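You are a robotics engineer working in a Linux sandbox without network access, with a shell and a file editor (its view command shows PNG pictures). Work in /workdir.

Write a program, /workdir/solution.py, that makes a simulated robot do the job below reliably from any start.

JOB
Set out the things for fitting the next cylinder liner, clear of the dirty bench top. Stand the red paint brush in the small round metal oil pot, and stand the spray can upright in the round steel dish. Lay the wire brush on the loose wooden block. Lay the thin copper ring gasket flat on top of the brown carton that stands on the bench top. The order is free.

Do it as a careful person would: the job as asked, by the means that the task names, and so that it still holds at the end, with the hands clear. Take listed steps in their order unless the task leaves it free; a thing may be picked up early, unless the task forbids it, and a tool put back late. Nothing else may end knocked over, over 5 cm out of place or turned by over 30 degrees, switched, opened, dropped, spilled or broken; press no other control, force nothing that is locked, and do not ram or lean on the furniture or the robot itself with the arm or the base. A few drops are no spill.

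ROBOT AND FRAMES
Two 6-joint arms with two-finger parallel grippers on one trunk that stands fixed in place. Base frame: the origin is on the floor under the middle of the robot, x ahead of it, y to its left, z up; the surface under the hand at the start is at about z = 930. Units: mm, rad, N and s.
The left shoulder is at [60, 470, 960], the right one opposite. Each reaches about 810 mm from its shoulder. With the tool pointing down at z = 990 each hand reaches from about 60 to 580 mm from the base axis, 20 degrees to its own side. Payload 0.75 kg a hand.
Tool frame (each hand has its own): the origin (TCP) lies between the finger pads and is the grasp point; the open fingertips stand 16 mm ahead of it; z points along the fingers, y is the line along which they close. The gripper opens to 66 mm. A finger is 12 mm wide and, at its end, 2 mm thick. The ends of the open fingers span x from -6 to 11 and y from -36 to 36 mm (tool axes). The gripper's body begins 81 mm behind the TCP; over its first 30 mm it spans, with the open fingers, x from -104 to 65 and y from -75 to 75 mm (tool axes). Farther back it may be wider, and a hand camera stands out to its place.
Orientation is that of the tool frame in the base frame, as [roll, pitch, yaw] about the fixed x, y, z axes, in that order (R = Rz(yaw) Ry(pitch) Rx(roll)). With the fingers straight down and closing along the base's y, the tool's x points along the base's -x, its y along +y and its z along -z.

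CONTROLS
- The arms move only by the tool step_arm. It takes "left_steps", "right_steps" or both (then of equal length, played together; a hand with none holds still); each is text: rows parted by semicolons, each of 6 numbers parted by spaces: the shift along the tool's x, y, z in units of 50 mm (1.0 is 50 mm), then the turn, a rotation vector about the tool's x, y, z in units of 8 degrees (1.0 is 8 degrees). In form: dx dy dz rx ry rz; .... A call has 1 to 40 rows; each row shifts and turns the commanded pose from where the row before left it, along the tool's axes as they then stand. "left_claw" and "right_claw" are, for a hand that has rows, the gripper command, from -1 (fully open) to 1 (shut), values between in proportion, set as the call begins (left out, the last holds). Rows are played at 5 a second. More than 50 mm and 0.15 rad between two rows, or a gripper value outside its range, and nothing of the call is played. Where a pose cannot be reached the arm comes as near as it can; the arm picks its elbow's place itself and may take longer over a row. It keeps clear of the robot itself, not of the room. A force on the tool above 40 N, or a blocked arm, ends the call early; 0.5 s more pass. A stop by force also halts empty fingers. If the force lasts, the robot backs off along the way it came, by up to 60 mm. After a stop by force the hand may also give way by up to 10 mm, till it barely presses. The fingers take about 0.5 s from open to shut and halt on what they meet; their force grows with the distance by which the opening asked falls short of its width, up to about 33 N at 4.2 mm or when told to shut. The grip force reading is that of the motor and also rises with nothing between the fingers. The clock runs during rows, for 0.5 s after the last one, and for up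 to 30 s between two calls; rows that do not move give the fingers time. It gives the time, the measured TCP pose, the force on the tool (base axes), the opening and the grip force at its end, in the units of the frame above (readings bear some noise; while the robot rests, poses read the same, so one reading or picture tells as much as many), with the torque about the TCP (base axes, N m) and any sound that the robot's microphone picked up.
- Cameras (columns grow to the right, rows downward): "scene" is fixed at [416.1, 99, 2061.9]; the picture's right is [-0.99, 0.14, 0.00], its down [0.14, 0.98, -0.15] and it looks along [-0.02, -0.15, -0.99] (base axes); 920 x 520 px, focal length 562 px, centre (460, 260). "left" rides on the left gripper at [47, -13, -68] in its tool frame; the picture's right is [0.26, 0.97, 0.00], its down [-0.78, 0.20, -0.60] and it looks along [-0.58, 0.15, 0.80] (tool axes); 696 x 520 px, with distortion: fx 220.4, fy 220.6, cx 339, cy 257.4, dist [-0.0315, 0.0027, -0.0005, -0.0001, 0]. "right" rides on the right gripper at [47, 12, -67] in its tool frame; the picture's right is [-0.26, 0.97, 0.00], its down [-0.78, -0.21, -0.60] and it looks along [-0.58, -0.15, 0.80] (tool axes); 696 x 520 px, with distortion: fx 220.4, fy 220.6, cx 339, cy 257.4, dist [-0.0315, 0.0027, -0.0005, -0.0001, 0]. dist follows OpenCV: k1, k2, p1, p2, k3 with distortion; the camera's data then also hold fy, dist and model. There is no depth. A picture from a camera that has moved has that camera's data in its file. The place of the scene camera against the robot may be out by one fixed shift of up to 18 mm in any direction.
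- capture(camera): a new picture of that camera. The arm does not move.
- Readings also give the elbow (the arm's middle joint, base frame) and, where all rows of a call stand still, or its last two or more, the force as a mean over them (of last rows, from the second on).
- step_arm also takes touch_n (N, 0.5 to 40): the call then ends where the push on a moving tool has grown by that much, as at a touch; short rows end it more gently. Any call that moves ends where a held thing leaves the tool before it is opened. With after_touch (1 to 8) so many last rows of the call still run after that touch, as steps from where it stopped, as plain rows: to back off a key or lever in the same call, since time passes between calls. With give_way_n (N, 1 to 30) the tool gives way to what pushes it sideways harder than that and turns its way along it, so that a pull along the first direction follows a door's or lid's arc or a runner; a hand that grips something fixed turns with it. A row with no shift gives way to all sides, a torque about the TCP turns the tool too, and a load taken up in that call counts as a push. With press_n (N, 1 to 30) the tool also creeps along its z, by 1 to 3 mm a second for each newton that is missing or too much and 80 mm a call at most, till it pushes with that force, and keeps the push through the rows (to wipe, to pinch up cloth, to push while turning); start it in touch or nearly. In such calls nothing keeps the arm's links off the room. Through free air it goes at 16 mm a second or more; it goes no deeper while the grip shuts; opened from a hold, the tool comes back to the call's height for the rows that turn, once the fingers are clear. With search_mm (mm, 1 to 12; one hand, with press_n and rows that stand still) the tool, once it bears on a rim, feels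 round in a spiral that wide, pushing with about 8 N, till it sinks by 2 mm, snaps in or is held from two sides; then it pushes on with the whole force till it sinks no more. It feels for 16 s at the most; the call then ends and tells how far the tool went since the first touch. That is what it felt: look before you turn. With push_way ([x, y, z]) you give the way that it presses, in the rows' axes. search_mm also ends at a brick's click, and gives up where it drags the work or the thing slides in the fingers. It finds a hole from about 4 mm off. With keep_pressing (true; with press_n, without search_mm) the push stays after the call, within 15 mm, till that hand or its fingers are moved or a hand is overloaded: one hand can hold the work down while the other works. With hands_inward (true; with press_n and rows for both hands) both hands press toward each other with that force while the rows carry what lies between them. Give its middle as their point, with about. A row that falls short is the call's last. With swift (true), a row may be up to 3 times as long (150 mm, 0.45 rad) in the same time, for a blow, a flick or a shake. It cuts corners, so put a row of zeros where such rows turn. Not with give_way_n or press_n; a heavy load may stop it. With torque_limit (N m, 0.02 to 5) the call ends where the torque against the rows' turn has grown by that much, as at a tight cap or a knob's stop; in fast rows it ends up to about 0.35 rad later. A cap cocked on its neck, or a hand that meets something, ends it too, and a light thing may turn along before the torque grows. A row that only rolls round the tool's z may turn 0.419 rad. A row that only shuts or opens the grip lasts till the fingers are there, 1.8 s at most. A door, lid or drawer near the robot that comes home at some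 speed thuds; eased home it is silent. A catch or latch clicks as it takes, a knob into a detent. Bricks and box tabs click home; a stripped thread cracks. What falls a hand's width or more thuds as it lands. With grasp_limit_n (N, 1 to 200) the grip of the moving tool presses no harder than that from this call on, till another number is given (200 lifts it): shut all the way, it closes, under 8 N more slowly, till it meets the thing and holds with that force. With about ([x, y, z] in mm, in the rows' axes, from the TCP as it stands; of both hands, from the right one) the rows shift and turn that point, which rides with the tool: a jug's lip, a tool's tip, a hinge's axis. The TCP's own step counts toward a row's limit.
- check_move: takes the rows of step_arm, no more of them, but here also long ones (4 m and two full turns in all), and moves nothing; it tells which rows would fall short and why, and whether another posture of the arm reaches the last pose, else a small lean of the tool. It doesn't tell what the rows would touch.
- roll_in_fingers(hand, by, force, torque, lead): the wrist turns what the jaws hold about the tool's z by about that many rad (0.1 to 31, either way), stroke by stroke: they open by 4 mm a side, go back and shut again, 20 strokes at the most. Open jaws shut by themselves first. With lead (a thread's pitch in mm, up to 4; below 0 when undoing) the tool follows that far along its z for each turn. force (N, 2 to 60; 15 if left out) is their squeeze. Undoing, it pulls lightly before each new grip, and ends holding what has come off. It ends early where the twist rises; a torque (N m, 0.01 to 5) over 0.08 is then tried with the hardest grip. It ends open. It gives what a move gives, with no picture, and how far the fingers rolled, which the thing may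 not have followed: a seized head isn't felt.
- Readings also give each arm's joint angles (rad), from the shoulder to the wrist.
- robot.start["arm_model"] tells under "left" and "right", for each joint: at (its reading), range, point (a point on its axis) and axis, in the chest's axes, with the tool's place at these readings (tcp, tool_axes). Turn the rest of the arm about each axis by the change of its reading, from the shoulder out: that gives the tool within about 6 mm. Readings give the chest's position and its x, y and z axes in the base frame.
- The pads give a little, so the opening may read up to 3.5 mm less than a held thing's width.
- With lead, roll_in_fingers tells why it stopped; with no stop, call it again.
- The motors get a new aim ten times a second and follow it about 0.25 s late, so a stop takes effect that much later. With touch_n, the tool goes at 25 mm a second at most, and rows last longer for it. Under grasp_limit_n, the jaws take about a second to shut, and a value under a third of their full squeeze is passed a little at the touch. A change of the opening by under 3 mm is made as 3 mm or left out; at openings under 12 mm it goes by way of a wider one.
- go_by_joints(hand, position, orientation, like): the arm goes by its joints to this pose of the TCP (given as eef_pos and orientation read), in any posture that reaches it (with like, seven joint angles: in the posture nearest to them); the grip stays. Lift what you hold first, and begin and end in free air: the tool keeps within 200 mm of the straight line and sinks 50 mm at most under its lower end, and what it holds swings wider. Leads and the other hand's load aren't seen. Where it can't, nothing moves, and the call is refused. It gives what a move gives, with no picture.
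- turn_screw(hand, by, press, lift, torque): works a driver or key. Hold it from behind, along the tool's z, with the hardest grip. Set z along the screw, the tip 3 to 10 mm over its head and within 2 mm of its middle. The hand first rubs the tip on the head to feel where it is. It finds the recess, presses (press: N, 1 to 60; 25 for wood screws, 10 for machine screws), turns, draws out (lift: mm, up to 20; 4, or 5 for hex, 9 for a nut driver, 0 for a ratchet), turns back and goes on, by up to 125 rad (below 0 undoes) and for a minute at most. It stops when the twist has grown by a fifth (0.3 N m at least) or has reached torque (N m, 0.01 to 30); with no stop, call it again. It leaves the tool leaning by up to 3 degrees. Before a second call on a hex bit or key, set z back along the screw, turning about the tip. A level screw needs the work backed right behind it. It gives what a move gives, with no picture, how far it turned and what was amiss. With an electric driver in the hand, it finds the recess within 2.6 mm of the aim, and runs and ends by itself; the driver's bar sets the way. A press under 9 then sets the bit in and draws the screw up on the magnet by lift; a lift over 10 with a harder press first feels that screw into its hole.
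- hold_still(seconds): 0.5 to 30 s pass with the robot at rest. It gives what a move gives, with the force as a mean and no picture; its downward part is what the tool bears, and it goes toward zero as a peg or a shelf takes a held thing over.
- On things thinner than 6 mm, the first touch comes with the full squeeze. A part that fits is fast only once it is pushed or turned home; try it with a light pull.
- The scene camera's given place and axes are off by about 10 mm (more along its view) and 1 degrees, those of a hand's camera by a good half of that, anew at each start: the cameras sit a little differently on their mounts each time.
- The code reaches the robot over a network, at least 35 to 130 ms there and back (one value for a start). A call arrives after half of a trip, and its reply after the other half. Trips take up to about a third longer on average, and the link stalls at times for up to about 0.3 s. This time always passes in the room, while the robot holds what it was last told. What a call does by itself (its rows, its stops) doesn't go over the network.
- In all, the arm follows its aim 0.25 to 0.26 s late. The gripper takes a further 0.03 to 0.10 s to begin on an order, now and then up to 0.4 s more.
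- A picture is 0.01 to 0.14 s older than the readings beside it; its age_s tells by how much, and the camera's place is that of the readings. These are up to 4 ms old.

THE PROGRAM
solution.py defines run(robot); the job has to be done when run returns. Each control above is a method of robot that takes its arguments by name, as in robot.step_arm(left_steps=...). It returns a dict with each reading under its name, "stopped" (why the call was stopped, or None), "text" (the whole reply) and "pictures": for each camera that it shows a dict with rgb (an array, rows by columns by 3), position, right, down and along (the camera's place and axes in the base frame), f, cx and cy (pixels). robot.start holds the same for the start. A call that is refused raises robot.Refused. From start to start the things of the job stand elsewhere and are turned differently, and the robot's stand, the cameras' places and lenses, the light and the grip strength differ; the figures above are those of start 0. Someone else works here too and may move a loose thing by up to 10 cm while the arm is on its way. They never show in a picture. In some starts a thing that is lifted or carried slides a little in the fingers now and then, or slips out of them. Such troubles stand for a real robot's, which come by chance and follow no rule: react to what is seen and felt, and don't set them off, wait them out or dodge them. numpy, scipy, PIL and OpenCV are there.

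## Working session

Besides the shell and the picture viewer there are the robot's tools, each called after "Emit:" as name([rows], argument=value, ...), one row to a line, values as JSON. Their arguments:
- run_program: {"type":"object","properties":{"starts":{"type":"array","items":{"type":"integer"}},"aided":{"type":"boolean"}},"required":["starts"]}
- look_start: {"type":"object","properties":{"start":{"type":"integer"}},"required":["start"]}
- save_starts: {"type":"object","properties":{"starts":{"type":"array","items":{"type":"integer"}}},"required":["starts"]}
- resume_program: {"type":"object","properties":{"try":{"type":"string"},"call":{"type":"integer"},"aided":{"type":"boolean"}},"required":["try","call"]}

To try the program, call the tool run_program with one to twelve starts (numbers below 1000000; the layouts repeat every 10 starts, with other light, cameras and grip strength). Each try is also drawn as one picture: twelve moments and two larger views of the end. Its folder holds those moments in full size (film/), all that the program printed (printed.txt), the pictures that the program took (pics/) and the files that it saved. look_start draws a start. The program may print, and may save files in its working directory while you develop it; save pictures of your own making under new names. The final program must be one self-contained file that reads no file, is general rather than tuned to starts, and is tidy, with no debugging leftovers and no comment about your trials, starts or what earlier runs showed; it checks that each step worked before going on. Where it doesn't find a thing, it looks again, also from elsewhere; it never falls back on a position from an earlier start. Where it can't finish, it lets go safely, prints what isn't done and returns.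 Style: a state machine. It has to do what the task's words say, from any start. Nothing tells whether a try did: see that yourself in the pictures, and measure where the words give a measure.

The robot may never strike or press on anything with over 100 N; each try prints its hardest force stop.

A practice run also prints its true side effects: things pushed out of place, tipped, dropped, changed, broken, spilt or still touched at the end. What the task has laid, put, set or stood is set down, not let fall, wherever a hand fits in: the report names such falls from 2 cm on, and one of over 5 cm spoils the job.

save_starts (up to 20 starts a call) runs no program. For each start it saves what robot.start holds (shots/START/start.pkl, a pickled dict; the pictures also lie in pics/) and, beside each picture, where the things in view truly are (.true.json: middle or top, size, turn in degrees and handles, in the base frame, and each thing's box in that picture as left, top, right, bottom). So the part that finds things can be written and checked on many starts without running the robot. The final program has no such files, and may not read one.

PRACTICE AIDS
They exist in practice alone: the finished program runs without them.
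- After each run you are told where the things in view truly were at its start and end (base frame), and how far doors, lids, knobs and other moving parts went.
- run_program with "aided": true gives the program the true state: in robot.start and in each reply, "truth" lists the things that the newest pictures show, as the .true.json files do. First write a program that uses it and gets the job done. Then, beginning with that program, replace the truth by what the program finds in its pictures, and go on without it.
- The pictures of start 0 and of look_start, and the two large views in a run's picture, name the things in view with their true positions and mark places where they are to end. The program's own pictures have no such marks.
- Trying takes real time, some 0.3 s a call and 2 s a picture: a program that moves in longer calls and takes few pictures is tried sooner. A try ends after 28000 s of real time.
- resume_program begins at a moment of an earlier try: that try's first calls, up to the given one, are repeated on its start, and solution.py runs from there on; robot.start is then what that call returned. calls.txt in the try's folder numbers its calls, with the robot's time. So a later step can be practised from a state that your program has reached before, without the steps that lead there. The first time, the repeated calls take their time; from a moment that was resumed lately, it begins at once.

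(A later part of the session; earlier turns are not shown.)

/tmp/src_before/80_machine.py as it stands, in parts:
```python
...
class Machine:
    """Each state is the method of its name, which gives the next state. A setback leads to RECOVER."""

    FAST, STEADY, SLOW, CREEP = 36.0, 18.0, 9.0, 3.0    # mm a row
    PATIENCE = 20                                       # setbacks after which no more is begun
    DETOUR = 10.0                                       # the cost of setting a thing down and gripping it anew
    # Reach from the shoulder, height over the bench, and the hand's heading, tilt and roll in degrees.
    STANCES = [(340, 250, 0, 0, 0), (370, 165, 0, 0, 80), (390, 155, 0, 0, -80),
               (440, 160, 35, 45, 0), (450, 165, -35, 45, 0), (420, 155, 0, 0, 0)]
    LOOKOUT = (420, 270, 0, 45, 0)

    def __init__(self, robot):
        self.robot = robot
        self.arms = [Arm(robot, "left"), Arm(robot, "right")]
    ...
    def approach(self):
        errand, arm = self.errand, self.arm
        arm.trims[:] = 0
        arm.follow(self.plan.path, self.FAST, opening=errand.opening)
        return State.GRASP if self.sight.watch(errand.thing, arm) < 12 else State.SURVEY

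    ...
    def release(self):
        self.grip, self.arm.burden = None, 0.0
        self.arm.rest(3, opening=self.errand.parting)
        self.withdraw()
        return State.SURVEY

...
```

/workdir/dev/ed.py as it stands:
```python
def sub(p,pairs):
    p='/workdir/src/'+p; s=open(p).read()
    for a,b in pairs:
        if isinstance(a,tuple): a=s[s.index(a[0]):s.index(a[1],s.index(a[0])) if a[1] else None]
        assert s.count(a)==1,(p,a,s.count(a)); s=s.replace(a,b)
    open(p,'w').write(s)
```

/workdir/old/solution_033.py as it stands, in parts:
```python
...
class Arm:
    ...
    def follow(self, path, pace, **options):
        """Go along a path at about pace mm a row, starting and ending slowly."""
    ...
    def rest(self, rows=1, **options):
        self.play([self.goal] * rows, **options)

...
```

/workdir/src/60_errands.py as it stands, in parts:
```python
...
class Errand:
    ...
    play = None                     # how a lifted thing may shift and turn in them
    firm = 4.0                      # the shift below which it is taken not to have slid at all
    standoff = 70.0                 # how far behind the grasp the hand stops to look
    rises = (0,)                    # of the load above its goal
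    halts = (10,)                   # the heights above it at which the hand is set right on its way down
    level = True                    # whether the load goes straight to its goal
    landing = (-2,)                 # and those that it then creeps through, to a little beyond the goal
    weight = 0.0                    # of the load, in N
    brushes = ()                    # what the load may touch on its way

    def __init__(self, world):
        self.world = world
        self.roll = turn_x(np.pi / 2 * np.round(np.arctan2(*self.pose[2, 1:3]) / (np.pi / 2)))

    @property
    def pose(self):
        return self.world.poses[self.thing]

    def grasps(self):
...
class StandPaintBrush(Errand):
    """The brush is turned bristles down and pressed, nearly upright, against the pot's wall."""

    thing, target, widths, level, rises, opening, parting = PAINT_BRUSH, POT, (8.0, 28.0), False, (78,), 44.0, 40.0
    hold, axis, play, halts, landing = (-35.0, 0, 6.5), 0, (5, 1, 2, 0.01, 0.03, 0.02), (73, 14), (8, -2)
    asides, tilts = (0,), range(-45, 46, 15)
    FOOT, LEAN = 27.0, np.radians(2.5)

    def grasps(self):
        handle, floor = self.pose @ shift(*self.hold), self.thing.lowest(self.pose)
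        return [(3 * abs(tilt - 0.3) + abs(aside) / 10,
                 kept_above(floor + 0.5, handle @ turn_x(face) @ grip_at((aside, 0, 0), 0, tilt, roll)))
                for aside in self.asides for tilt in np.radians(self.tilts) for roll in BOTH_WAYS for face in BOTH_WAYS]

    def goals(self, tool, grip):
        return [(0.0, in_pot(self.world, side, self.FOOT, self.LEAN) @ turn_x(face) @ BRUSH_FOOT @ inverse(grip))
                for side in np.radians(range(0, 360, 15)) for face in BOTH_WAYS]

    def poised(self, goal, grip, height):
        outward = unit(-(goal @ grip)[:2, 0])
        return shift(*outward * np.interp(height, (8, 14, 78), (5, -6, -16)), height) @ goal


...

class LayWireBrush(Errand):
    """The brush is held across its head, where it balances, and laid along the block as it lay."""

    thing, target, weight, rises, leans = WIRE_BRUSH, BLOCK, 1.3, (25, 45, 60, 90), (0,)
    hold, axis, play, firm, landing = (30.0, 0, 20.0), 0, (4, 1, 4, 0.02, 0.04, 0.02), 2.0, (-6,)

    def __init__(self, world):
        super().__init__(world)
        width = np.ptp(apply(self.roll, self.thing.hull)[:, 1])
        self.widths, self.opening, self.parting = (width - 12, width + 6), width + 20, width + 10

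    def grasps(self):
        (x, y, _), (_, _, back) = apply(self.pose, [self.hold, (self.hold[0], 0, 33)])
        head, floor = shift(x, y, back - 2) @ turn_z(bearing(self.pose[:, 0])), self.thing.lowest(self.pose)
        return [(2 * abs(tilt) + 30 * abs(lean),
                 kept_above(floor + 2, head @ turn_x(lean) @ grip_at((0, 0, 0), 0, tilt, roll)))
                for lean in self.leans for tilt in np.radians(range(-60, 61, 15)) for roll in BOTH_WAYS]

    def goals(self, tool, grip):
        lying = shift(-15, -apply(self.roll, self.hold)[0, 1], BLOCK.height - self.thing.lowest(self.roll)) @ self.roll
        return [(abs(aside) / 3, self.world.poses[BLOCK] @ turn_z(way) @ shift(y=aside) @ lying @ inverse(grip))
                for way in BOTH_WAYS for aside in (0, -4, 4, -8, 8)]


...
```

Emit:
resume_program(try="036_start140", call=216, aided=true)

```text
start 140: the program ran to its end; ended at 498 s after 4 calls; force stops 0; side effects: none; picture: runs/040_start140/film.png
truly, at the start (base frame, mm): paint brush middle [347.0, -174.0, 937.0], turned 8.0 degrees; oil pot middle [565.0, -173.0, 960.0], turned 83.0 degrees; spray can middle [415.0, -399.0, 1029.0], turned 47.0 degrees; steel parts dish middle [559.0, -346.0, 951.0], turned -3.0 degrees; wire brush middle [490.0, 290.0, 950.0], turned 0.0 degrees; wooden block middle [545.0, 171.0, 950.0], turned 161.0 degrees; copper gasket middle [380.0, 0.0, 931.0], turned -90.0 degrees; liner seals box middle [590.0, 0.0, 965.0], turned -90.0 degrees; spray button middle [416.0, -399.0, 1138.0], slid to -0.0 (shut 0.0, open 4.0); spanner drawer middle [422.0, -335.0, 800.0], slid to 0.0 (shut 0.0, open 340.0); head nut middle [550.0, -470.0, 940.0], turned -90.0 degrees
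truly, at the end (base frame, mm): paint brush middle [529.0, -175.0, 1022.0], turned -4.0 degrees; oil pot middle [557.0, -176.0, 960.0], turned 80.0 degrees; spray can middle [558.0, -344.0, 1043.0], turned 68.0 degrees; steel parts dish middle [559.0, -346.0, 951.0], turned -3.0 degrees; wire brush middle [530.0, 175.0, 990.0], turned -18.0 degrees; wooden block middle [545.0, 171.0, 950.0], turned 161.0 degrees; copper gasket middle [585.0, -3.0, 1001.0], turned -97.0 degrees; liner seals box middle [590.0, 0.0, 965.0], turned -90.0 degrees; spray button middle [559.0, -344.0, 1152.0], slid to -0.0 (shut 0.0, open 4.0); spanner drawer middle [422.0, -335.0, 800.0], slid to 0.0 (shut 0.0, open 340.0); head nut middle [550.0, -470.0, 940.0], turned -90.0 degrees; inlet valve middle [625.0, -480.0, 1024.0], turned -90.0 degrees; head nut middle [556.0, -518.0, 940.0], turned -73.0 degrees; head nut middle [550.0, -566.0, 940.0], turned -56.0 degrees; cylinder liner middle [880.0, -225.0, 1096.0], turned -75.0 degrees; exhaust valve middle [625.0, -570.0, 1024.0], turned -90.0 degrees
truly, parts that move: spray button slides from 0 (shut) to 4 (open) mm: -0 at the start, -0 to -0 on the way, -0 at the end; spanner drawer slides from 0 (shut) to 340 (open) mm: 0 at the start, 0 to 0 on the way, 0 at the end; vice jaw slides from 0 (shut) to 80 (open) mm: 0 at the start, 0 to 0 on the way, 0 at the end; gauge plunger slides from 0 (shut) to 10 (open) mm: 2 at the start, 2 to 2 on the way, 2 at the end; lamp switch turns from -12 (shut) to 12 (open) degrees: 12 at the start, 12 to 12 on the way, 12 at the end; reel drum turns from 0 (shut) to 360 (open) degrees: -0 at the start, -0 to -0 on the way, -0 at the end
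start tilt 92 6.0 [934.0, 1110.0] [-30, 1] w 18.5 33.1
6 tilt 92 4.0 [934.0, 1110.0] [-30, 1] w 18.5 6.5
1 tilt 92 3.0 [934.0, 1110.0] [-30, 1] w 18.5 3.3
open tilt 90 178.0 [934.0, 1110.0] [-27, 1] w 40.4 0.1
back tilt 90 -4.0 [934.0, 1110.0] [-28, 1] w 40.4 0.0
```

```bash
cd /workdir && echo '{"run":"036_start145","call":212,"limits":[6,1]}' > dev/resume.json
```

```text
(no output)
```

Emit:
resume_program(try="036_start145", call=212, aided=true)

```text
start 145: the program ran to its end; ended at 480 s after 4 calls; force stops 0; side effects: none; picture: runs/041_start145/film.png
truly, at the start (base frame, mm): paint brush middle [387.0, -183.0, 937.0], turned -9.0 degrees; oil pot middle [609.0, -184.0, 960.0], turned -156.0 degrees; spray can middle [364.0, -288.0, 1029.0], turned -91.0 degrees; steel parts dish middle [568.0, -340.0, 951.0], turned -169.0 degrees; wire brush middle [543.0, 352.0, 950.0], turned -55.0 degrees; wooden block middle [573.0, 165.0, 950.0], turned -180.0 degrees; copper gasket middle [380.0, 0.0, 931.0], turned -90.0 degrees; liner seals box middle [590.0, 0.0, 965.0], turned -90.0 degrees; spray button middle [363.0, -289.0, 1138.0], slid to -0.0 (shut 0.0, open 4.0)
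truly, at the end (base frame, mm): paint brush middle [556.0, -195.0, 1022.0], turned 0.0 degrees; oil pot middle [584.0, -195.0, 960.0], turned -153.0 degrees; spray can middle [569.0, -340.0, 1043.0], turned -100.0 degrees; steel parts dish middle [568.0, -340.0, 951.0], turned -169.0 degrees; wire brush middle [546.0, 172.0, 990.0], turned -2.0 degrees; wooden block middle [573.0, 165.0, 950.0], turned -180.0 degrees; copper gasket middle [584.0, -1.0, 1001.0], turned -88.0 degrees; liner seals box middle [590.0, 0.0, 965.0], turned -90.0 degrees; spray button middle [568.0, -340.0, 1152.0], slid to -0.0 (shut 0.0, open 4.0); head nut middle [550.0, -470.0, 940.0], turned -90.0 degrees; inlet valve middle [625.0, -480.0, 1024.0], turned -90.0 degrees; head nut middle [556.0, -518.0, 940.0], turned -73.0 degrees; head nut middle [550.0, -566.0, 940.0], turned -56.0 degrees; cylinder liner middle [880.0, -225.0, 1096.0], turned -75.0 degrees; exhaust valve middle [625.0, -570.0, 1024.0], turned -90.0 degrees; timber batten middle [735.0, -525.0, 967.0], turned -90.0 degrees
truly, parts that move: spray button slides from 0 (shut) to 4 (open) mm: -0 at the start, -0 to -0 on the way, -0 at the end; lamp switch turns from -12 (shut) to 12 (open) degrees: 12 at the start, 12 to 12 on the way, 12 at the end; gauge plunger slides from 0 (shut) to 10 (open) mm: 2 at the start, 2 to 2 on the way, 2 at the end; spanner drawer slides from 0 (shut) to 340 (open) mm: 0 at the start, 0 to 0 on the way, 0 at the end; reel drum turns from 0 (shut) to 360 (open) degrees: -0 at the start, -0 to -0 on the way, -0 at the end
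start tilt 92 10.0 [934.0, 1110.0] [-30, -1] w 18.8 33.3
6 tilt 92 7.0 [934.0, 1110.0] [-30, -1] w 18.8 6.9
1 tilt 92 3.0 [934.0, 1110.0] [-30, -1] w 18.5 2.2
open tilt 91 1.0 [934.0, 1110.0] [-29, -1] w 39.5 0.1
back tilt 90 0.0 [934.0, 1110.0] [-28, 0] w 39.5 0.0
```

```bash
cd /workdir && echo '{"run":"032_start101","call":182,"limits":[6,1]}' > dev/resume.json
```

```text
(no output)
```

Emit:
resume_program(try="032_start101", call=182, aided=true)

```text
start 101: the program ran to its end; ended at 416 s after 4 calls; force stops 0; side effects: none; picture: runs/042_start101/film.png
truly, at the start (base frame, mm): paint brush middle [429.0, -106.0, 937.0], turned 161.0 degrees; oil pot middle [619.0, -125.0, 960.0], turned 107.0 degrees; spray can middle [371.0, -293.0, 1029.0], turned -1.0 degrees; steel parts dish middle [617.0, -276.0, 951.0], turned -6.0 degrees; wire brush middle [593.0, 390.0, 950.0], turned 110.0 degrees; wooden block middle [600.0, 170.0, 950.0], turned 0.0 degrees; copper gasket middle [430.0, 50.0, 931.0], turned -90.0 degrees; liner seals box middle [640.0, 50.0, 965.0], turned -90.0 degrees; spray button middle [372.0, -294.0, 1138.0], slid to -0.0 (shut 0.0, open 4.0)
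truly, at the end (base frame, mm): paint brush middle [583.0, -128.0, 992.0], turned 5.0 degrees; oil pot middle [617.0, -125.0, 960.0], turned 107.0 degrees; spray can middle [614.0, -277.0, 1043.0], turned 19.0 degrees; steel parts dish middle [617.0, -276.0, 951.0], turned -6.0 degrees; wire brush middle [615.0, 177.0, 990.0], turned 180.0 degrees; wooden block middle [600.0, 170.0, 950.0], turned 0.0 degrees; copper gasket middle [633.0, 48.0, 1001.0], turned -94.0 degrees; liner seals box middle [640.0, 49.0, 965.0], turned -90.0 degrees; spray button middle [615.0, -277.0, 1152.0], slid to -0.0 (shut 0.0, open 4.0); spanner drawer middle [471.0, -285.0, 800.0], slid to 0.0 (shut 0.0, open 340.0); head nut middle [600.0, -420.0, 940.0], turned -90.0 degrees; inlet valve middle [675.0, -430.0, 1024.0], turned -90.0 degrees; head nut middle [606.0, -468.0, 940.0], turned -73.0 degrees; head nut middle [600.0, -516.0, 940.0], turned -56.0 degrees; cylinder liner middle [930.0, -175.0, 1096.0], turned -75.0 degrees; exhaust valve middle [675.0, -520.0, 1024.0], turned -90.0 degrees
truly, parts that move: spray button slides from 0 (shut) to 4 (open) mm: -0 at the start, -0 to -0 on the way, -0 at the end; vice screw bar turns from 0 (shut) to 200 (open) degrees: 0 at the start, 0 to 0 on the way, 0 at the end; vice jaw slides from 0 (shut) to 80 (open) mm: 0 at the start, 0 to 0 on the way, 0 at the end; spanner drawer slides from 0 (shut) to 340 (open) mm: 0 at the start, 0 to 0 on the way, 0 at the end; reel drum turns from 0 (shut) to 360 (open) degrees: -0 at the start, -0 to -0 on the way, -0 at the end
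start tilt 99 0.0 [933.0, 1110.0] [-35, -1] w 19.2 26.4
6 tilt 99 0.0 [933.0, 1110.0] [-35, -1] w 19.6 7.4
1 tilt 99 1.0 [933.0, 1110.0] [-35, -1] w 20.0 2.3
open tilt 141 6.0 [931.0, 1054.0] [-34, -4] w 40.0 0.0
back tilt 140 5.0 [931.0, 1054.0] [-34, -3] w 40.0 0.1
```

```bash
cd /workdir && for d in runs/036_*; do echo "## $d"; awk '/== release .* StandPaintBrush/{f=1} f' $d/notes.txt | grep -E "find m .*paint|== (approach|finish)" | head -3 | cut -c1-150; done; cat src/*.py | diff - old/solution_033.py
```

```text
## runs/036_start140
    find m 0.31 moved 55 paint brush [598, -151, 992] yaw -145 tilt 139  ERR [3, 2, -1] true yaw -145.0 tilt 40 z [930.0, 1055.0]
== approach 196 RaisePaintBrush right
    find m 0.61 moved 4 paint brush [599, -150, 994] yaw -145 tilt 138  ERR [4, 3, 1] true yaw -145.0 tilt 40 z [930.0, 1055.0]
## runs/036_start141
    find m 0.33 moved 92 paint brush [648, -130, 992] yaw -176 tilt 139  ERR [-2, -5, -1] true yaw -176.0 tilt 40 z [930.0, 1055.0]
== approach 194 RaisePaintBrush right
    find m 0.64 moved 3 paint brush [649, -131, 994] yaw -176 tilt 137  ERR [-1, -6, 1] true yaw -176.0 tilt 40 z [930.0, 1055.0]
## runs/036_start142
    find m 0.30 moved 49 paint brush [610, -29, 996] yaw -166 tilt 136  ERR [3, -10, 3] true yaw -165.0 tilt 40 z [930.0, 1055.0]
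== finish 207 RaisePaintBrush right
## runs/036_start143
    find m 0.31 moved 92 paint brush [510, -31, 991] yaw -177 tilt 140  ERR [5, -4, -2] true yaw -176.0 tilt 40 z [930.0, 1055.0]
== approach 181 RaisePaintBrush right
    find m 0.45 moved 2 paint brush [510, -30, 992] yaw -177 tilt 139  ERR [5, -3, -1] true yaw -176.0 tilt 40 z [930.0, 1055.0]
## runs/036_start144
    find m 0.32 moved 52 paint brush [501, -1, 992] yaw -36 tilt 139  ERR [-7, 2, 0] true yaw -36.0 tilt 141 z [931.0, 1053.0]
== finish 192 RaisePaintBrush left
## runs/036_start145
    find m 0.30 moved 88 paint brush [638, -192, 992] yaw -179 tilt 139  ERR [2, -5, -1] true yaw -178.0 tilt 40 z [930.0, 1055.0]
== approach 186 RaisePaintBrush right
    find m 0.59 moved 3 paint brush [639, -191, 994] yaw -177 tilt 138  ERR [3, -4, 1] true yaw -178.0 tilt 40 z [930.0, 1055.0]
## runs/036_start146
    find m 0.19 moved 76 paint brush [599, -98, 1000] yaw -118 tilt 89  ERR [13, 9, 7] true yaw -117.0 tilt 40 z [930.0, 1055.0]
== finish 247 RaisePaintBrush right
## runs/036_start147
    find m 0.28 moved 51 paint brush [650, -170, 997] yaw 18 tilt 136  ERR [-8, 0, 5] true yaw 19.0 tilt 141 z [931.0, 1054.0]
== finish 214 RaisePaintBrush right
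## runs/036_start148
    find m 0.31 moved 85 paint brush [603, -175, 992] yaw -167 tilt 139  ERR [1, 4, -1] true yaw -166.0 tilt 40 z [930.0, 1055.0]
== approach 205 RaisePaintBrush right
    find m 0.62 moved 4 paint brush [605, -176, 994] yaw -164 tilt 138  ERR [3, 3, 1] true yaw -166.0 tilt 40 z [930.0, 1055.0]
## runs/036_start149
    find m 0.27 moved 47 paint brush [505, -7, 997] yaw -153 tilt 135  ERR [2, -3, 4] true yaw -152.0 tilt 40 z [930.0, 1055.0]
== approach 187 RaisePaintBrush right
    find m 0.55 moved 7 paint brush [505, -6, 994] yaw -152 tilt 138  ERR [2, -2, 1] true yaw -152.0 tilt 40 z [930.0, 1055.0]
1090c1090
<                          for face in np.radians([0, 90])])
---
>                          for face in np.radians([0, 45, 90, 135])])
1383,1396d1382
< class RaisePaintBrush(StandPaintBrush):
<     """A brush that has slid down to lean across the pot is raised again without leaving it."""
< 
<     tries, needed, level, rises, halts, brushes = 3, False, True, (14,), (14,), (POT,)
<     tilts = range(-45, 91, 15)
< 
<     def __init__(self, world):
<         super().__init__(world)
<         self.across = self.pose[:3, 1]
< 
<     def goals(self, tool, grip):
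<         return [(cost, goal) for cost, goal in super().goals(tool, grip) if (goal @ grip)[:3, 1] @ self.across > 0.7]
< 
< 
1565,1567c1551
<     if np.hypot(*foot[:2]) > 44 or foot[2] > 40 or pose[2, 0] > -0.4:
<         return StandPaintBrush
<     return RaisePaintBrush if pose[2, 0] > -0.85 else None
---
>     return StandPaintBrush if np.hypot(*foot[:2]) > 44 or foot[2] > 40 or pose[2, 0] > -0.4 else None
```

```bash
cd /workdir && python3 - <<'EOF'
import sys; sys.path.insert(0,'dev')
from ed import sub
sub('60_errands.py',[
(('class RaisePaintBrush(StandPaintBrush):','class LayWireBrush(Errand):'),''),
('''    if np.hypot(*foot[:2]) > 44 or foot[2] > 40 or pose[2, 0] > -0.4:
        return StandPaintBrush
    return RaisePaintBrush if pose[2, 0] > -0.85 else None
''','''    return StandPaintBrush if np.hypot(*foot[:2]) > 44 or foot[2] > 40 or pose[2, 0] > -0.4 else None
'''),
('''    brushes = ()                    # what the load may touch on its way
''','''    brushes = ()                    # what the load may touch on its way
    easing = ()                     # grip forces, in N, under which it settles before the fingers open
'''),
('''    asides, tilts = (0,), range(-45, 46, 15)
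    FOOT, LEAN = 27.0, np.radians(2.5)
''','''    asides, tilts, easing = (0,), range(-45, 46, 15), (6, 1)
    FOOT, LEAN = 28.3, np.radians(1.2)
''')])
sub('50_sight.py',[('for face in np.radians([0, 90])])','for face in np.radians([0, 45, 90, 135])])')])
sub('80_machine.py',[
('''    DETOUR = 10.0  ''','''    FULL_GRIP = 200                                     # the limit of the grip force that means none
    DETOUR = 10.0  '''),
('''        arm.follow(self.plan.path, self.FAST, opening=errand.opening)
''','''        arm.follow(self.plan.path, self.FAST, opening=errand.opening, grasp_limit_n=self.FULL_GRIP)
'''),
('''        self.arm.rest(3, opening=self.errand.parting)
''','''        for force in self.errand.easing:
            self.arm.rest(3, grasp_limit_n=force)
        self.arm.rest(3, opening=self.errand.parting)
''')])
EOF
cat src/*.py | diff - old/solution_033.py; dev/mk.sh
```

```text
1247d1246
<     easing = ()                     # grip forces, in N, under which it settles before the fingers open
1366,1367c1365,1366
<     asides, tilts, easing = (0,), range(-45, 46, 15), (6, 1)
<     FOOT, LEAN = 28.3, np.radians(1.2)
---
>     asides, tilts = (0,), range(-45, 46, 15)
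>     FOOT, LEAN = 27.0, np.radians(2.5)
1574d1572
<     FULL_GRIP = 200                                     # the limit of the grip force that means none
1720c1718
<         arm.follow(self.plan.path, self.FAST, opening=errand.opening, grasp_limit_n=self.FULL_GRIP)
---
>         arm.follow(self.plan.path, self.FAST, opening=errand.opening)
1776,1777d1773
<         for force in self.errand.easing:
<             self.arm.rest(3, grasp_limit_n=force)
```

Emit:
run_program(starts=[150,151,152,153,154,155,156,157,158,159], aided=true)

```text
start 150: the program ran to its end; ended at 514 s after 228 calls; force stops 0; side effects: none; picture: runs/043_start150/film.png
truly, at the start (base frame, mm): paint brush middle [347.0, -174.0, 937.0], turned 7.0 degrees; oil pot middle [565.0, -173.0, 960.0], turned 83.0 degrees; spray can middle [415.0, -399.0, 1029.0], turned 47.0 degrees; steel parts dish middle [559.0, -346.0, 951.0], turned -3.0 degrees; wire brush middle [490.0, 290.0, 950.0], turned 0.0 degrees; wooden block middle [545.0, 171.0, 950.0], turned 161.0 degrees; copper gasket middle [380.0, 0.0, 931.0], turned -90.0 degrees; liner seals box middle [590.0, 0.0, 965.0], turned -90.0 degrees; spray button middle [416.0, -399.0, 1138.0], slid to -0.0 (shut 0.0, open 4.0)
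truly, at the end (base frame, mm): paint brush middle [534.0, -172.0, 1022.0], turned 0.0 degrees; oil pot middle [564.0, -172.0, 960.0], turned 83.0 degrees; spray can middle [556.0, -345.0, 1043.0], turned 62.0 degrees; steel parts dish middle [559.0, -346.0, 951.0], turned -3.0 degrees; wire brush middle [536.0, 173.0, 990.0], turned -18.0 degrees; wooden block middle [545.0, 171.0, 950.0], turned 161.0 degrees; copper gasket middle [584.0, -1.0, 1001.0], turned -96.0 degrees; liner seals box middle [590.0, 0.0, 965.0], turned -90.0 degrees; rubber mallet middle [350.0, -750.0, 959.0], turned -90.0 degrees; vice jaw middle [254.0, -990.0, 1000.0], slid to 0.0 (shut 0.0, open 80.0); vice screw bar middle [180.0, -990.0, 976.0], turned to 0.0 degrees (shut 0.0, open 200.0)
truly, parts that move: spray button slides from 0 (shut) to 4 (open) mm: -0 at the start, -0 to -0 on the way, -0 at the end; vice jaw slides from 0 (shut) to 80 (open) mm: 0 at the start, 0 to 0 on the way, 0 at the end; vice screw bar turns from 0 (shut) to 200 (open) degrees: 0 at the start, 0 to 0 on the way, 0 at the end; gauge plunger slides from 0 (shut) to 10 (open) mm: 2 at the start, 2 to 2 on the way, 2 at the end; spanner drawer slides from 0 (shut) to 340 (open) mm: 0 at the start, 0 to 0 on the way, 0 at the end; reel drum turns from 0 (shut) to 360 (open) degrees: -0 at the start, -0 to -0 on the way, -0 at the end; lamp switch turns from -12 (shut) to 12 (open) degrees: 12 at the start, 12 to 12 on the way, 12 at the end
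Setback in CARRY: stopped in row 9 (left hand): the held thing left the tool; the commanded pose is now the measured one

start 151: the program ran to its end; ended at 554 s after 250 calls; force stops 0; side effects: none; picture: runs/043_start151/film.png
truly, at the start (base frame, mm): paint brush middle [429.0, -106.0, 937.0], turned 161.0 degrees; oil pot middle [619.0, -125.0, 960.0], turned 107.0 degrees; spray can middle [371.0, -293.0, 1029.0], turned -1.0 degrees; steel parts dish middle [617.0, -276.0, 951.0], turned -6.0 degrees; wire brush middle [593.0, 390.0, 950.0], turned 110.0 degrees; wooden block middle [600.0, 170.0, 950.0], turned 0.0 degrees; copper gasket middle [430.0, 50.0, 931.0], turned -90.0 degrees; liner seals box middle [640.0, 50.0, 965.0], turned -90.0 degrees; spray button middle [372.0, -294.0, 1138.0], slid to -0.0 (shut 0.0, open 4.0)
truly, at the end (base frame, mm): paint brush middle [653.0, -123.0, 1022.0], turned -178.0 degrees; oil pot middle [620.0, -125.0, 960.0], turned 107.0 degrees; spray can middle [615.0, -274.0, 1043.0], turned 24.0 degrees; steel parts dish middle [617.0, -276.0, 951.0], turned -6.0 degrees; wire brush middle [617.0, 178.0, 990.0], turned 179.0 degrees; wooden block middle [600.0, 170.0, 950.0], turned 0.0 degrees; copper gasket middle [633.0, 48.0, 1001.0], turned -93.0 degrees; liner seals box middle [640.0, 50.0, 965.0], turned -90.0 degrees; vice screw bar middle [230.0, -940.0, 976.0], turned to 0.0 degrees (shut 0.0, open 200.0); vice jaw middle [304.0, -940.0, 1000.0], slid to 0.0 (shut 0.0, open 80.0); rubber mallet middle [400.0, -700.0, 959.0], turned -90.0 degrees
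truly, parts that move: spray button slides from 0 (shut) to 4 (open) mm: -0 at the start, -0 to -0 on the way, -0 at the end; vice screw bar turns from 0 (shut) to 200 (open) degrees: 0 at the start, 0 to 0 on the way, 0 at the end; vice jaw slides from 0 (shut) to 80 (open) mm: 0 at the start, 0 to 0 on the way, 0 at the end; spanner drawer slides from 0 (shut) to 340 (open) mm: 0 at the start, 0 to 0 on the way, 0 at the end; reel drum turns from 0 (shut) to 360 (open) degrees: -0 at the start, -0 to -0 on the way, -0 at the end
Setback in CARRY: stopped in row 9 (right hand): the held thing left the tool; the commanded pose is now the measured one

start 152: the program ran to its end; ended at 467 s after 210 calls; force stops 0; side effects: none; picture: runs/043_start152/film.png
truly, at the start (base frame, mm): paint brush middle [325.0, -168.0, 937.0], turned 104.0 degrees; oil pot middle [572.0, -28.0, 960.0], turned 106.0 degrees; spray can middle [259.0, -303.0, 1029.0], turned -1.0 degrees; steel parts dish middle [505.0, -191.0, 951.0], turned -81.0 degrees; wire brush middle [453.0, 528.0, 950.0], turned -6.0 degrees; wooden block middle [539.0, 297.0, 950.0], turned 177.0 degrees; copper gasket middle [330.0, 150.0, 931.0], turned -90.0 degrees; liner seals box middle [540.0, 150.0, 965.0], turned -90.0 degrees; spray button middle [260.0, -304.0, 1138.0], slid to -0.0 (shut 0.0, open 4.0); rubber mallet middle [300.0, -600.0, 959.0], turned -90.0 degrees; head nut middle [506.0, -464.0, 940.0], turned -39.0 degrees; head nut middle [500.0, -416.0, 940.0], turned -56.0 degrees; head nut middle [506.0, -368.0, 940.0], turned -73.0 degrees; exhaust valve middle [575.0, -420.0, 1024.0], turned -90.0 degrees; head nut middle [500.0, -320.0, 940.0],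 turned -90.0 degrees; inlet valve middle [575.0, -330.0, 1024.0], turned -90.0 degrees
truly, at the end (base frame, mm): paint brush middle [540.0, -39.0, 1022.0], turned 16.0 degrees; oil pot middle [570.0, -30.0, 960.0], turned 105.0 degrees; spray can middle [504.0, -192.0, 1043.0], turned 24.0 degrees; steel parts dish middle [505.0, -191.0, 951.0], turned -81.0 degrees; wire brush middle [523.0, 296.0, 990.0], turned -3.0 degrees; wooden block middle [539.0, 297.0, 950.0], turned 177.0 degrees; copper gasket middle [536.0, 149.0, 1001.0], turned -93.0 degrees; liner seals box middle [540.0, 150.0, 965.0], turned -90.0 degrees; vice jaw middle [205.0, -840.0, 1000.0], slid to 0.0 (shut 0.0, open 80.0); vice screw bar middle [130.0, -840.0, 976.0], turned to 0.0 degrees (shut 0.0, open 200.0); rubber mallet middle [300.0, -600.0, 959.0], turned -90.0 degrees
truly, parts that move: spray button slides from 0 (shut) to 4 (open) mm: -0 at the start, -0 to -0 on the way, -0 at the end; vice jaw slides from 0 (shut) to 80 (open) mm: 0 at the start, 0 to 0 on the way, 0 at the end; vice screw bar turns from 0 (shut) to 200 (open) degrees: 0 at the start, 0 to 0 on the way, 0 at the end; gauge plunger slides from 0 (shut) to 10 (open) mm: 2 at the start, 2 to 2 on the way, 2 at the end; reel drum turns from 0 (shut) to 360 (open) degrees: -0 at the start, -0 to -0 on the way, -0 at the end; spanner drawer slides from 0 (shut) to 340 (open) mm: 0 at the start, 0 to 0 on the way, 0 at the end

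start 153: the program ran to its end; ended at 474 s after 211 calls; force stops 0; side effects: none; picture: runs/043_start153/film.png
truly, at the start (base frame, mm): paint brush middle [290.0, -91.0, 937.0], turned 107.0 degrees; oil pot middle [476.0, -23.0, 960.0], turned -61.0 degrees; spray can middle [351.0, -263.0, 1029.0], turned 143.0 degrees; steel parts dish middle [564.0, -197.0, 951.0], turned 2.0 degrees; wire brush middle [446.0, 498.0, 950.0], turned -34.0 degrees; wooden block middle [508.0, 351.0, 950.0], turned -7.0 degrees; copper gasket middle [309.0, 154.0, 931.0], turned 10.0 degrees; liner seals box middle [540.0, 150.0, 965.0], turned -90.0 degrees; spray button middle [351.0, -262.0, 1138.0], slid to -0.0 (shut 0.0, open 4.0); rubber mallet middle [300.0, -600.0, 959.0], turned -90.0 degrees; head nut middle [506.0, -464.0, 940.0], turned -39.0 degrees; head nut middle [500.0, -416.0, 940.0], turned -56.0 degrees; head nut middle [506.0, -368.0, 940.0], turned -73.0 degrees; exhaust valve middle [575.0, -420.0, 1024.0], turned -90.0 degrees; head nut middle [500.0, -320.0, 940.0], turned -90.0 degrees; inlet valve middle [575.0, -330.0, 1024.0], turned -90.0 degrees
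truly, at the end (base frame, mm): paint brush middle [507.0, -3.0, 1022.0], turned 30.0 degrees; oil pot middle [484.0, -17.0, 960.0], turned -64.0 degrees; spray can middle [555.0, -194.0, 1043.0], turned 168.0 degrees; steel parts dish middle [564.0, -197.0, 951.0], turned 2.0 degrees; wire brush middle [494.0, 350.0, 990.0], turned -6.0 degrees; wooden block middle [508.0, 351.0, 950.0], turned -7.0 degrees; copper gasket middle [537.0, 153.0, 1001.0], turned 7.0 degrees; liner seals box middle [540.0, 150.0, 965.0], turned -90.0 degrees; vice jaw middle [205.0, -840.0, 1000.0], slid to 0.0 (shut 0.0, open 80.0); vice screw bar middle [130.0, -840.0, 976.0], turned to 0.0 degrees (shut 0.0, open 200.0); rubber mallet middle [300.0, -600.0, 959.0], turned -90.0 degrees
truly, parts that move: spray button slides from 0 (shut) to 4 (open) mm: -0 at the start, -0 to -0 on the way, -0 at the end; vice jaw slides from 0 (shut) to 80 (open) mm: 0 at the start, 0 to 0 on the way, 0 at the end; vice screw bar turns from 0 (shut) to 200 (open) degrees: 0 at the start, 0 to 0 on the way, 0 at the end; gauge plunger slides from 0 (shut) to 10 (open) mm: 2 at the start, 2 to 2 on the way, 2 at the end; spanner drawer slides from 0 (shut) to 340 (open) mm: 0 at the start, 0 to 0 on the way, 0 at the end; reel drum turns from 0 (shut) to 360 (open) degrees: -0 at the start, -0 to -0 on the way, -0 at the end

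start 154: the program ran to its end; ended at 482 s after 211 calls; force stops 0; side effects: none; picture: runs/043_start154/film.png
truly, at the start (base frame, mm): paint brush middle [340.0, -78.0, 937.0], turned -112.0 degrees; oil pot middle [536.0, -24.0, 960.0], turned -42.0 degrees; spray can middle [353.0, -342.0, 1029.0], turned -146.0 degrees; steel parts dish middle [501.0, -193.0, 951.0], turned -95.0 degrees; wire brush middle [488.0, 468.0, 950.0], turned -119.0 degrees; wooden block middle [500.0, 270.0, 950.0], turned 0.0 degrees; copper gasket middle [330.0, 150.0, 931.0], turned -90.0 degrees; liner seals box middle [540.0, 150.0, 965.0], turned -90.0 degrees; spray button middle [352.0, -342.0, 1138.0], slid to -0.0 (shut 0.0, open 4.0); head nut middle [500.0, -320.0, 940.0], turned -90.0 degrees; spanner drawer middle [372.0, -185.0, 800.0], slid to 0.0 (shut 0.0, open 340.0); head nut middle [506.0, -368.0, 940.0], turned -73.0 degrees; inlet valve middle [575.0, -330.0, 1024.0], turned -90.0 degrees; head nut middle [500.0, -416.0, 940.0], turned -56.0 degrees
truly, at the end (base frame, mm): paint brush middle [503.0, -4.0, 1022.0], turned -29.0 degrees; oil pot middle [530.0, -19.0, 960.0], turned -41.0 degrees; spray can middle [493.0, -193.0, 1043.0], turned -121.0 degrees; steel parts dish middle [501.0, -193.0, 951.0], turned -95.0 degrees; wire brush middle [517.0, 275.0, 990.0], turned 179.0 degrees; wooden block middle [500.0, 270.0, 950.0], turned 0.0 degrees; copper gasket middle [535.0, 147.0, 1001.0], turned -90.0 degrees; liner seals box middle [540.0, 150.0, 965.0], turned -90.0 degrees; vice jaw middle [204.0, -840.0, 1000.0], slid to 0.0 (shut 0.0, open 80.0); vice screw bar middle [130.0, -840.0, 976.0], turned to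 0.0 degrees (shut 0.0, open 200.0); rubber mallet middle [300.0, -600.0, 959.0], turned -90.0 degrees
truly, parts that move: spray button slides from 0 (shut) to 4 (open) mm: -0 at the start, -0 to -0 on the way, -0 at the end; spanner drawer slides from 0 (shut) to 340 (open) mm: 0 at the start, 0 to 0 on the way, 0 at the end; vice jaw slides from 0 (shut) to 80 (open) mm: 0 at the start, 0 to 0 on the way, 0 at the end; vice screw bar turns from 0 (shut) to 200 (open) degrees: 0 at the start, 0 to 0 on the way, 0 at the end; gauge plunger slides from 0 (shut) to 10 (open) mm: 2 at the start, 2 to 2 on the way, 2 at the end; reel drum turns from 0 (shut) to 360 (open) degrees: -0 at the start, -0 to -0 on the way, -0 at the end
Setback in CARRY: stopped in row 7 (left hand): the held thing left the tool; the commanded pose is now the measured one

start 155: the program ran to its end; ended at 501 s after 228 calls; force stops 0; side effects: none; picture: runs/043_start155/film.png
truly, at the start (base frame, mm): paint brush middle [387.0, -183.0, 937.0], turned -9.0 degrees; oil pot middle [609.0, -184.0, 960.0], turned -157.0 degrees; spray can middle [364.0, -288.0, 1029.0], turned -92.0 degrees; steel parts dish middle [568.0, -340.0, 951.0], turned -169.0 degrees; wire brush middle [543.0, 352.0, 950.0], turned -55.0 degrees; wooden block middle [573.0, 165.0, 950.0], turned -180.0 degrees; copper gasket middle [380.0, 0.0, 931.0], turned -90.0 degrees; liner seals box middle [590.0, 0.0, 965.0], turned -90.0 degrees; spray button middle [363.0, -289.0, 1138.0], slid to -0.0 (shut 0.0, open 4.0)
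truly, at the end (base frame, mm): paint brush middle [577.0, -176.0, 1022.0], turned -14.0 degrees; oil pot middle [606.0, -183.0, 960.0], turned -156.0 degrees; spray can middle [563.0, -331.0, 1043.0], turned -103.0 degrees; steel parts dish middle [568.0, -340.0, 951.0], turned -169.0 degrees; wire brush middle [559.0, 169.0, 990.0], turned 1.0 degrees; wooden block middle [573.0, 165.0, 950.0], turned -180.0 degrees; copper gasket middle [584.0, -2.0, 1001.0], turned -97.0 degrees; liner seals box middle [590.0, 0.0, 965.0], turned -90.0 degrees; rubber mallet middle [350.0, -750.0, 959.0], turned -90.0 degrees; vice jaw middle [254.0, -990.0, 1000.0], slid to 0.0 (shut 0.0, open 80.0); vice screw bar middle [180.0, -990.0, 976.0], turned to 0.0 degrees (shut 0.0, open 200.0)
truly, parts that move: spray button slides from 0 (shut) to 4 (open) mm: -0 at the start, -0 to -0 on the way, -0 at the end; vice jaw slides from 0 (shut) to 80 (open) mm: 0 at the start, 0 to 0 on the way, 0 at the end; vice screw bar turns from 0 (shut) to 200 (open) degrees: 0 at the start, 0 to 0 on the way, 0 at the end; gauge plunger slides from 0 (shut) to 10 (open) mm: 2 at the start, 2 to 2 on the way, 2 at the end; spanner drawer slides from 0 (shut) to 340 (open) mm: 0 at the start, 0 to 0 on the way, 0 at the end; lamp switch turns from -12 (shut) to 12 (open) degrees: 12 at the start, 12 to 12 on the way, 12 at the end; reel drum turns from 0 (shut) to 360 (open) degrees: -0 at the start, -0 to -0 on the way, -0 at the end
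Setback in CARRY: stopped in row 9 (right hand): the held thing left the tool; the commanded pose is now the measured one

start 156: the program ran to its end; ended at 508 s after 235 calls; force stops 0; side effects: none; picture: runs/043_start156/film.png
truly, at the start (base frame, mm): paint brush middle [398.0, -163.0, 937.0], turned 32.0 degrees; oil pot middle [578.0, -113.0, 960.0], turned 108.0 degrees; spray can middle [439.0, -387.0, 1029.0], turned 178.0 degrees; steel parts dish middle [652.0, -297.0, 951.0], turned 165.0 degrees; wire brush middle [579.0, 416.0, 950.0], turned -77.0 degrees; wooden block middle [584.0, 203.0, 950.0], turned 178.0 degrees; copper gasket middle [399.0, 12.0, 931.0], turned 0.0 degrees; liner seals box middle [640.0, 50.0, 965.0], turned -90.0 degrees; spray button middle [438.0, -386.0, 1138.0], slid to -0.0 (shut 0.0, open 4.0)
truly, at the end (base frame, mm): paint brush middle [601.0, -84.0, 1022.0], turned -122.0 degrees; oil pot middle [583.0, -111.0, 960.0], turned 107.0 degrees; spray can middle [646.0, -287.0, 1043.0], turned -140.0 degrees; steel parts dish middle [652.0, -297.0, 951.0], turned 165.0 degrees; wire brush middle [609.0, 201.0, 990.0], turned 178.0 degrees; wooden block middle [584.0, 203.0, 950.0], turned 178.0 degrees; copper gasket middle [637.0, 46.0, 1001.0], turned -3.0 degrees; liner seals box middle [640.0, 50.0, 965.0], turned -90.0 degrees; vice screw bar middle [230.0, -940.0, 976.0], turned to 0.0 degrees (shut 0.0, open 200.0); vice jaw middle [305.0, -940.0, 1000.0], slid to 0.0 (shut 0.0, open 80.0); rubber mallet middle [400.0, -700.0, 959.0], turned -90.0 degrees
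truly, parts that move: spray button slides from 0 (shut) to 4 (open) mm: -0 at the start, -0 to -0 on the way, -0 at the end; vice screw bar turns from 0 (shut) to 200 (open) degrees: 0 at the start, 0 to 0 on the way, 0 at the end; vice jaw slides from 0 (shut) to 80 (open) mm: 0 at the start, 0 to 0 on the way, 0 at the end; spanner drawer slides from 0 (shut) to 340 (open) mm: 0 at the start, 0 to 0 on the way, 0 at the end; reel drum turns from 0 (shut) to 360 (open) degrees: -0 at the start, -0 to -0 on the way, -0 at the end
Setback in CARRY: stopped in row 7 (left hand): the held thing left the tool; the commanded pose is now the measured one

start 157: the program ran to its end; ended at 438 s after 208 calls; force stops 0; side effects: none; picture: runs/043_start157/film.png
truly, at the start (base frame, mm): paint brush middle [330.0, -282.0, 937.0], turned -99.0 degrees; oil pot middle [690.0, -158.0, 960.0], turned -8.0 degrees; spray can middle [409.0, -451.0, 1029.0], turned -5.0 degrees; steel parts dish middle [591.0, -353.0, 951.0], turned -97.0 degrees; wire brush middle [499.0, 268.0, 950.0], turned 14.0 degrees; wooden block middle [550.0, 120.0, 950.0], turned 0.0 degrees; copper gasket middle [380.0, 0.0, 931.0], turned -90.0 degrees; liner seals box middle [590.0, 0.0, 965.0], turned -90.0 degrees; spray button middle [410.0, -452.0, 1138.0], slid to -0.0 (shut 0.0, open 4.0); spanner drawer middle [422.0, -335.0, 800.0], slid to 0.0 (shut 0.0, open 340.0); head nut middle [550.0, -470.0, 940.0], turned -90.0 degrees
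truly, at the end (base frame, mm): paint brush middle [657.0, -157.0, 1022.0], turned 0.0 degrees; oil pot middle [684.0, -158.0, 960.0], turned -7.0 degrees; spray can middle [591.0, -351.0, 1043.0], turned 29.0 degrees; steel parts dish middle [591.0, -353.0, 951.0], turned -97.0 degrees; wire brush middle [534.0, 127.0, 990.0], turned -1.0 degrees; wooden block middle [550.0, 120.0, 950.0], turned 0.0 degrees; copper gasket middle [584.0, -3.0, 1001.0], turned -57.0 degrees; liner seals box middle [590.0, 0.0, 965.0], turned -90.0 degrees; rubber mallet middle [350.0, -750.0, 959.0], turned -90.0 degrees; vice jaw middle [255.0, -990.0, 1000.0], slid to 0.0 (shut 0.0, open 80.0); vice screw bar middle [180.0, -990.0, 976.0], turned to 0.0 degrees (shut 0.0, open 200.0)
truly, parts that move: spray button slides from 0 (shut) to 4 (open) mm: -0 at the start, -0 to -0 on the way, -0 at the end; spanner drawer slides from 0 (shut) to 340 (open) mm: 0 at the start, 0 to 0 on the way, 0 at the end; lamp switch turns from -12 (shut) to 12 (open) degrees: 12 at the start, 12 to 12 on the way, 12 at the end; vice jaw slides from 0 (shut) to 80 (open) mm: 0 at the start, 0 to 0 on the way, 0 at the end; vice screw bar turns from 0 (shut) to 200 (open) degrees: 0 at the start, 0 to 0 on the way, 0 at the end; gauge plunger slides from 0 (shut) to 10 (open) mm: 2 at the start, 2 to 2 on the way, 2 at the end

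start 158: the program ran to its end; ended at 430 s after 192 calls; force stops 0; side effects: none; picture: runs/043_start158/film.png
truly, at the start (base frame, mm): paint brush middle [406.0, -269.0, 937.0], turned -87.0 degrees; oil pot middle [578.0, -180.0, 960.0], turned 32.0 degrees; spray can middle [346.0, -494.0, 1029.0], turned -119.0 degrees; steel parts dish middle [587.0, -349.0, 951.0], turned -17.0 degrees; wire brush middle [518.0, 402.0, 950.0], turned -67.0 degrees; wooden block middle [561.0, 172.0, 950.0], turned 179.0 degrees; copper gasket middle [380.0, 0.0, 931.0], turned -90.0 degrees; liner seals box middle [590.0, 0.0, 965.0], turned -90.0 degrees; spray button middle [345.0, -494.0, 1138.0], slid to -0.0 (shut 0.0, open 4.0); spanner drawer middle [422.0, -335.0, 800.0], slid to 0.0 (shut 0.0, open 340.0); head nut middle [550.0, -470.0, 940.0], turned -90.0 degrees
truly, at the end (base frame, mm): paint brush middle [612.0, -171.0, 1022.0], turned 15.0 degrees; oil pot middle [586.0, -178.0, 960.0], turned 33.0 degrees; spray can middle [588.0, -347.0, 1043.0], turned -69.0 degrees; steel parts dish middle [587.0, -349.0, 951.0], turned -17.0 degrees; wire brush middle [577.0, 170.0, 990.0], turned 179.0 degrees; wooden block middle [561.0, 172.0, 950.0], turned 179.0 degrees; copper gasket middle [582.0, -6.0, 1001.0], turned -89.0 degrees; liner seals box middle [590.0, 0.0, 965.0], turned -90.0 degrees; rubber mallet middle [350.0, -750.0, 959.0], turned -90.0 degrees; vice jaw middle [255.0, -990.0, 1000.0], slid to 0.0 (shut 0.0, open 80.0); vice screw bar middle [180.0, -990.0, 976.0], turned to 0.0 degrees (shut 0.0, open 200.0)
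truly, parts that move: spray button slides from 0 (shut) to 4 (open) mm: -0 at the start, -0 to -0 on the way, -0 at the end; spanner drawer slides from 0 (shut) to 340 (open) mm: 0 at the start, 0 to 0 on the way, 0 at the end; lamp switch turns from -12 (shut) to 12 (open) degrees: 12 at the start, 12 to 12 on the way, 12 at the end; vice jaw slides from 0 (shut) to 80 (open) mm: 0 at the start, 0 to 0 on the way, 0 at the end; vice screw bar turns from 0 (shut) to 200 (open) degrees: 0 at the start, 0 to 0 on the way, 0 at the end; gauge plunger slides from 0 (shut) to 10 (open) mm: 2 at the start, 2 to 2 on the way, 2 at the end; reel drum turns from 0 (shut) to 360 (open) degrees: -0 at the start, -0 to -0 on the way, -0 at the end
Setback in CARRY: stopped in row 10 (left hand): the held thing left the tool; the commanded pose is now the measured one

start 159: the program ran to its end; ended at 421 s after 183 calls; force stops 0; side effects: none; picture: runs/043_start159/film.png
truly, at the start (base frame, mm): paint brush middle [305.0, -107.0, 937.0], turned -31.0 degrees; oil pot middle [473.0, -21.0, 960.0], turned 150.0 degrees; spray can middle [403.0, -355.0, 1029.0], turned -138.0 degrees; steel parts dish middle [502.0, -174.0, 951.0], turned 5.0 degrees; wire brush middle [461.0, 443.0, 950.0], turned -24.0 degrees; wooden block middle [542.0, 294.0, 950.0], turned -5.0 degrees; copper gasket middle [330.0, 150.0, 931.0], turned -90.0 degrees; liner seals box middle [540.0, 150.0, 965.0], turned -90.0 degrees; spray button middle [402.0, -355.0, 1138.0], slid to -0.0 (shut 0.0, open 4.0); rubber mallet middle [300.0, -600.0, 959.0], turned -90.0 degrees; head nut middle [506.0, -464.0, 940.0], turned -39.0 degrees; head nut middle [500.0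, -416.0, 940.0], turned -56.0 degrees; head nut middle [506.0, -368.0, 940.0], turned -73.0 degrees; exhaust valve middle [575.0, -420.0, 1024.0], turned -90.0 degrees; head nut middle [500.0, -320.0, 940.0], turned -90.0 degrees; inlet valve middle [575.0, -330.0, 1024.0], turned -90.0 degrees
truly, at the end (base frame, mm): paint brush middle [444.0, -21.0, 992.0], turned 2.0 degrees; oil pot middle [478.0, -18.0, 960.0], turned 150.0 degrees; spray can middle [483.0, -180.0, 1043.0], turned -106.0 degrees; steel parts dish middle [502.0, -174.0, 951.0], turned 5.0 degrees; wire brush middle [529.0, 293.0, 990.0], turned -5.0 degrees; wooden block middle [542.0, 294.0, 950.0], turned -5.0 degrees; copper gasket middle [536.0, 148.0, 1001.0], turned -90.0 degrees; liner seals box middle [540.0, 150.0, 965.0], turned -90.0 degrees; vice jaw middle [205.0, -840.0, 1000.0], slid to 0.0 (shut 0.0, open 80.0); vice screw bar middle [130.0, -840.0, 976.0], turned to 0.0 degrees (shut 0.0, open 200.0); rubber mallet middle [300.0, -600.0, 959.0], turned -90.0 degrees
truly, parts that move: spray button slides from 0 (shut) to 4 (open) mm: -0 at the start, -0 to -0 on the way, -0 at the end; vice jaw slides from 0 (shut) to 80 (open) mm: 0 at the start, 0 to 0 on the way, 0 at the end; vice screw bar turns from 0 (shut) to 200 (open) degrees: 0 at the start, 0 to 0 on the way, 0 at the end; gauge plunger slides from 0 (shut) to 10 (open) mm: 2 at the start, 2 to 2 on the way, 2 at the end; spanner drawer slides from 0 (shut) to 340 (open) mm: 0 at the start, 0 to 0 on the way, 0 at the end; reel drum turns from 0 (shut) to 360 (open) degrees: -0 at the start, -0 to -0 on the way, -0 at the end
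```

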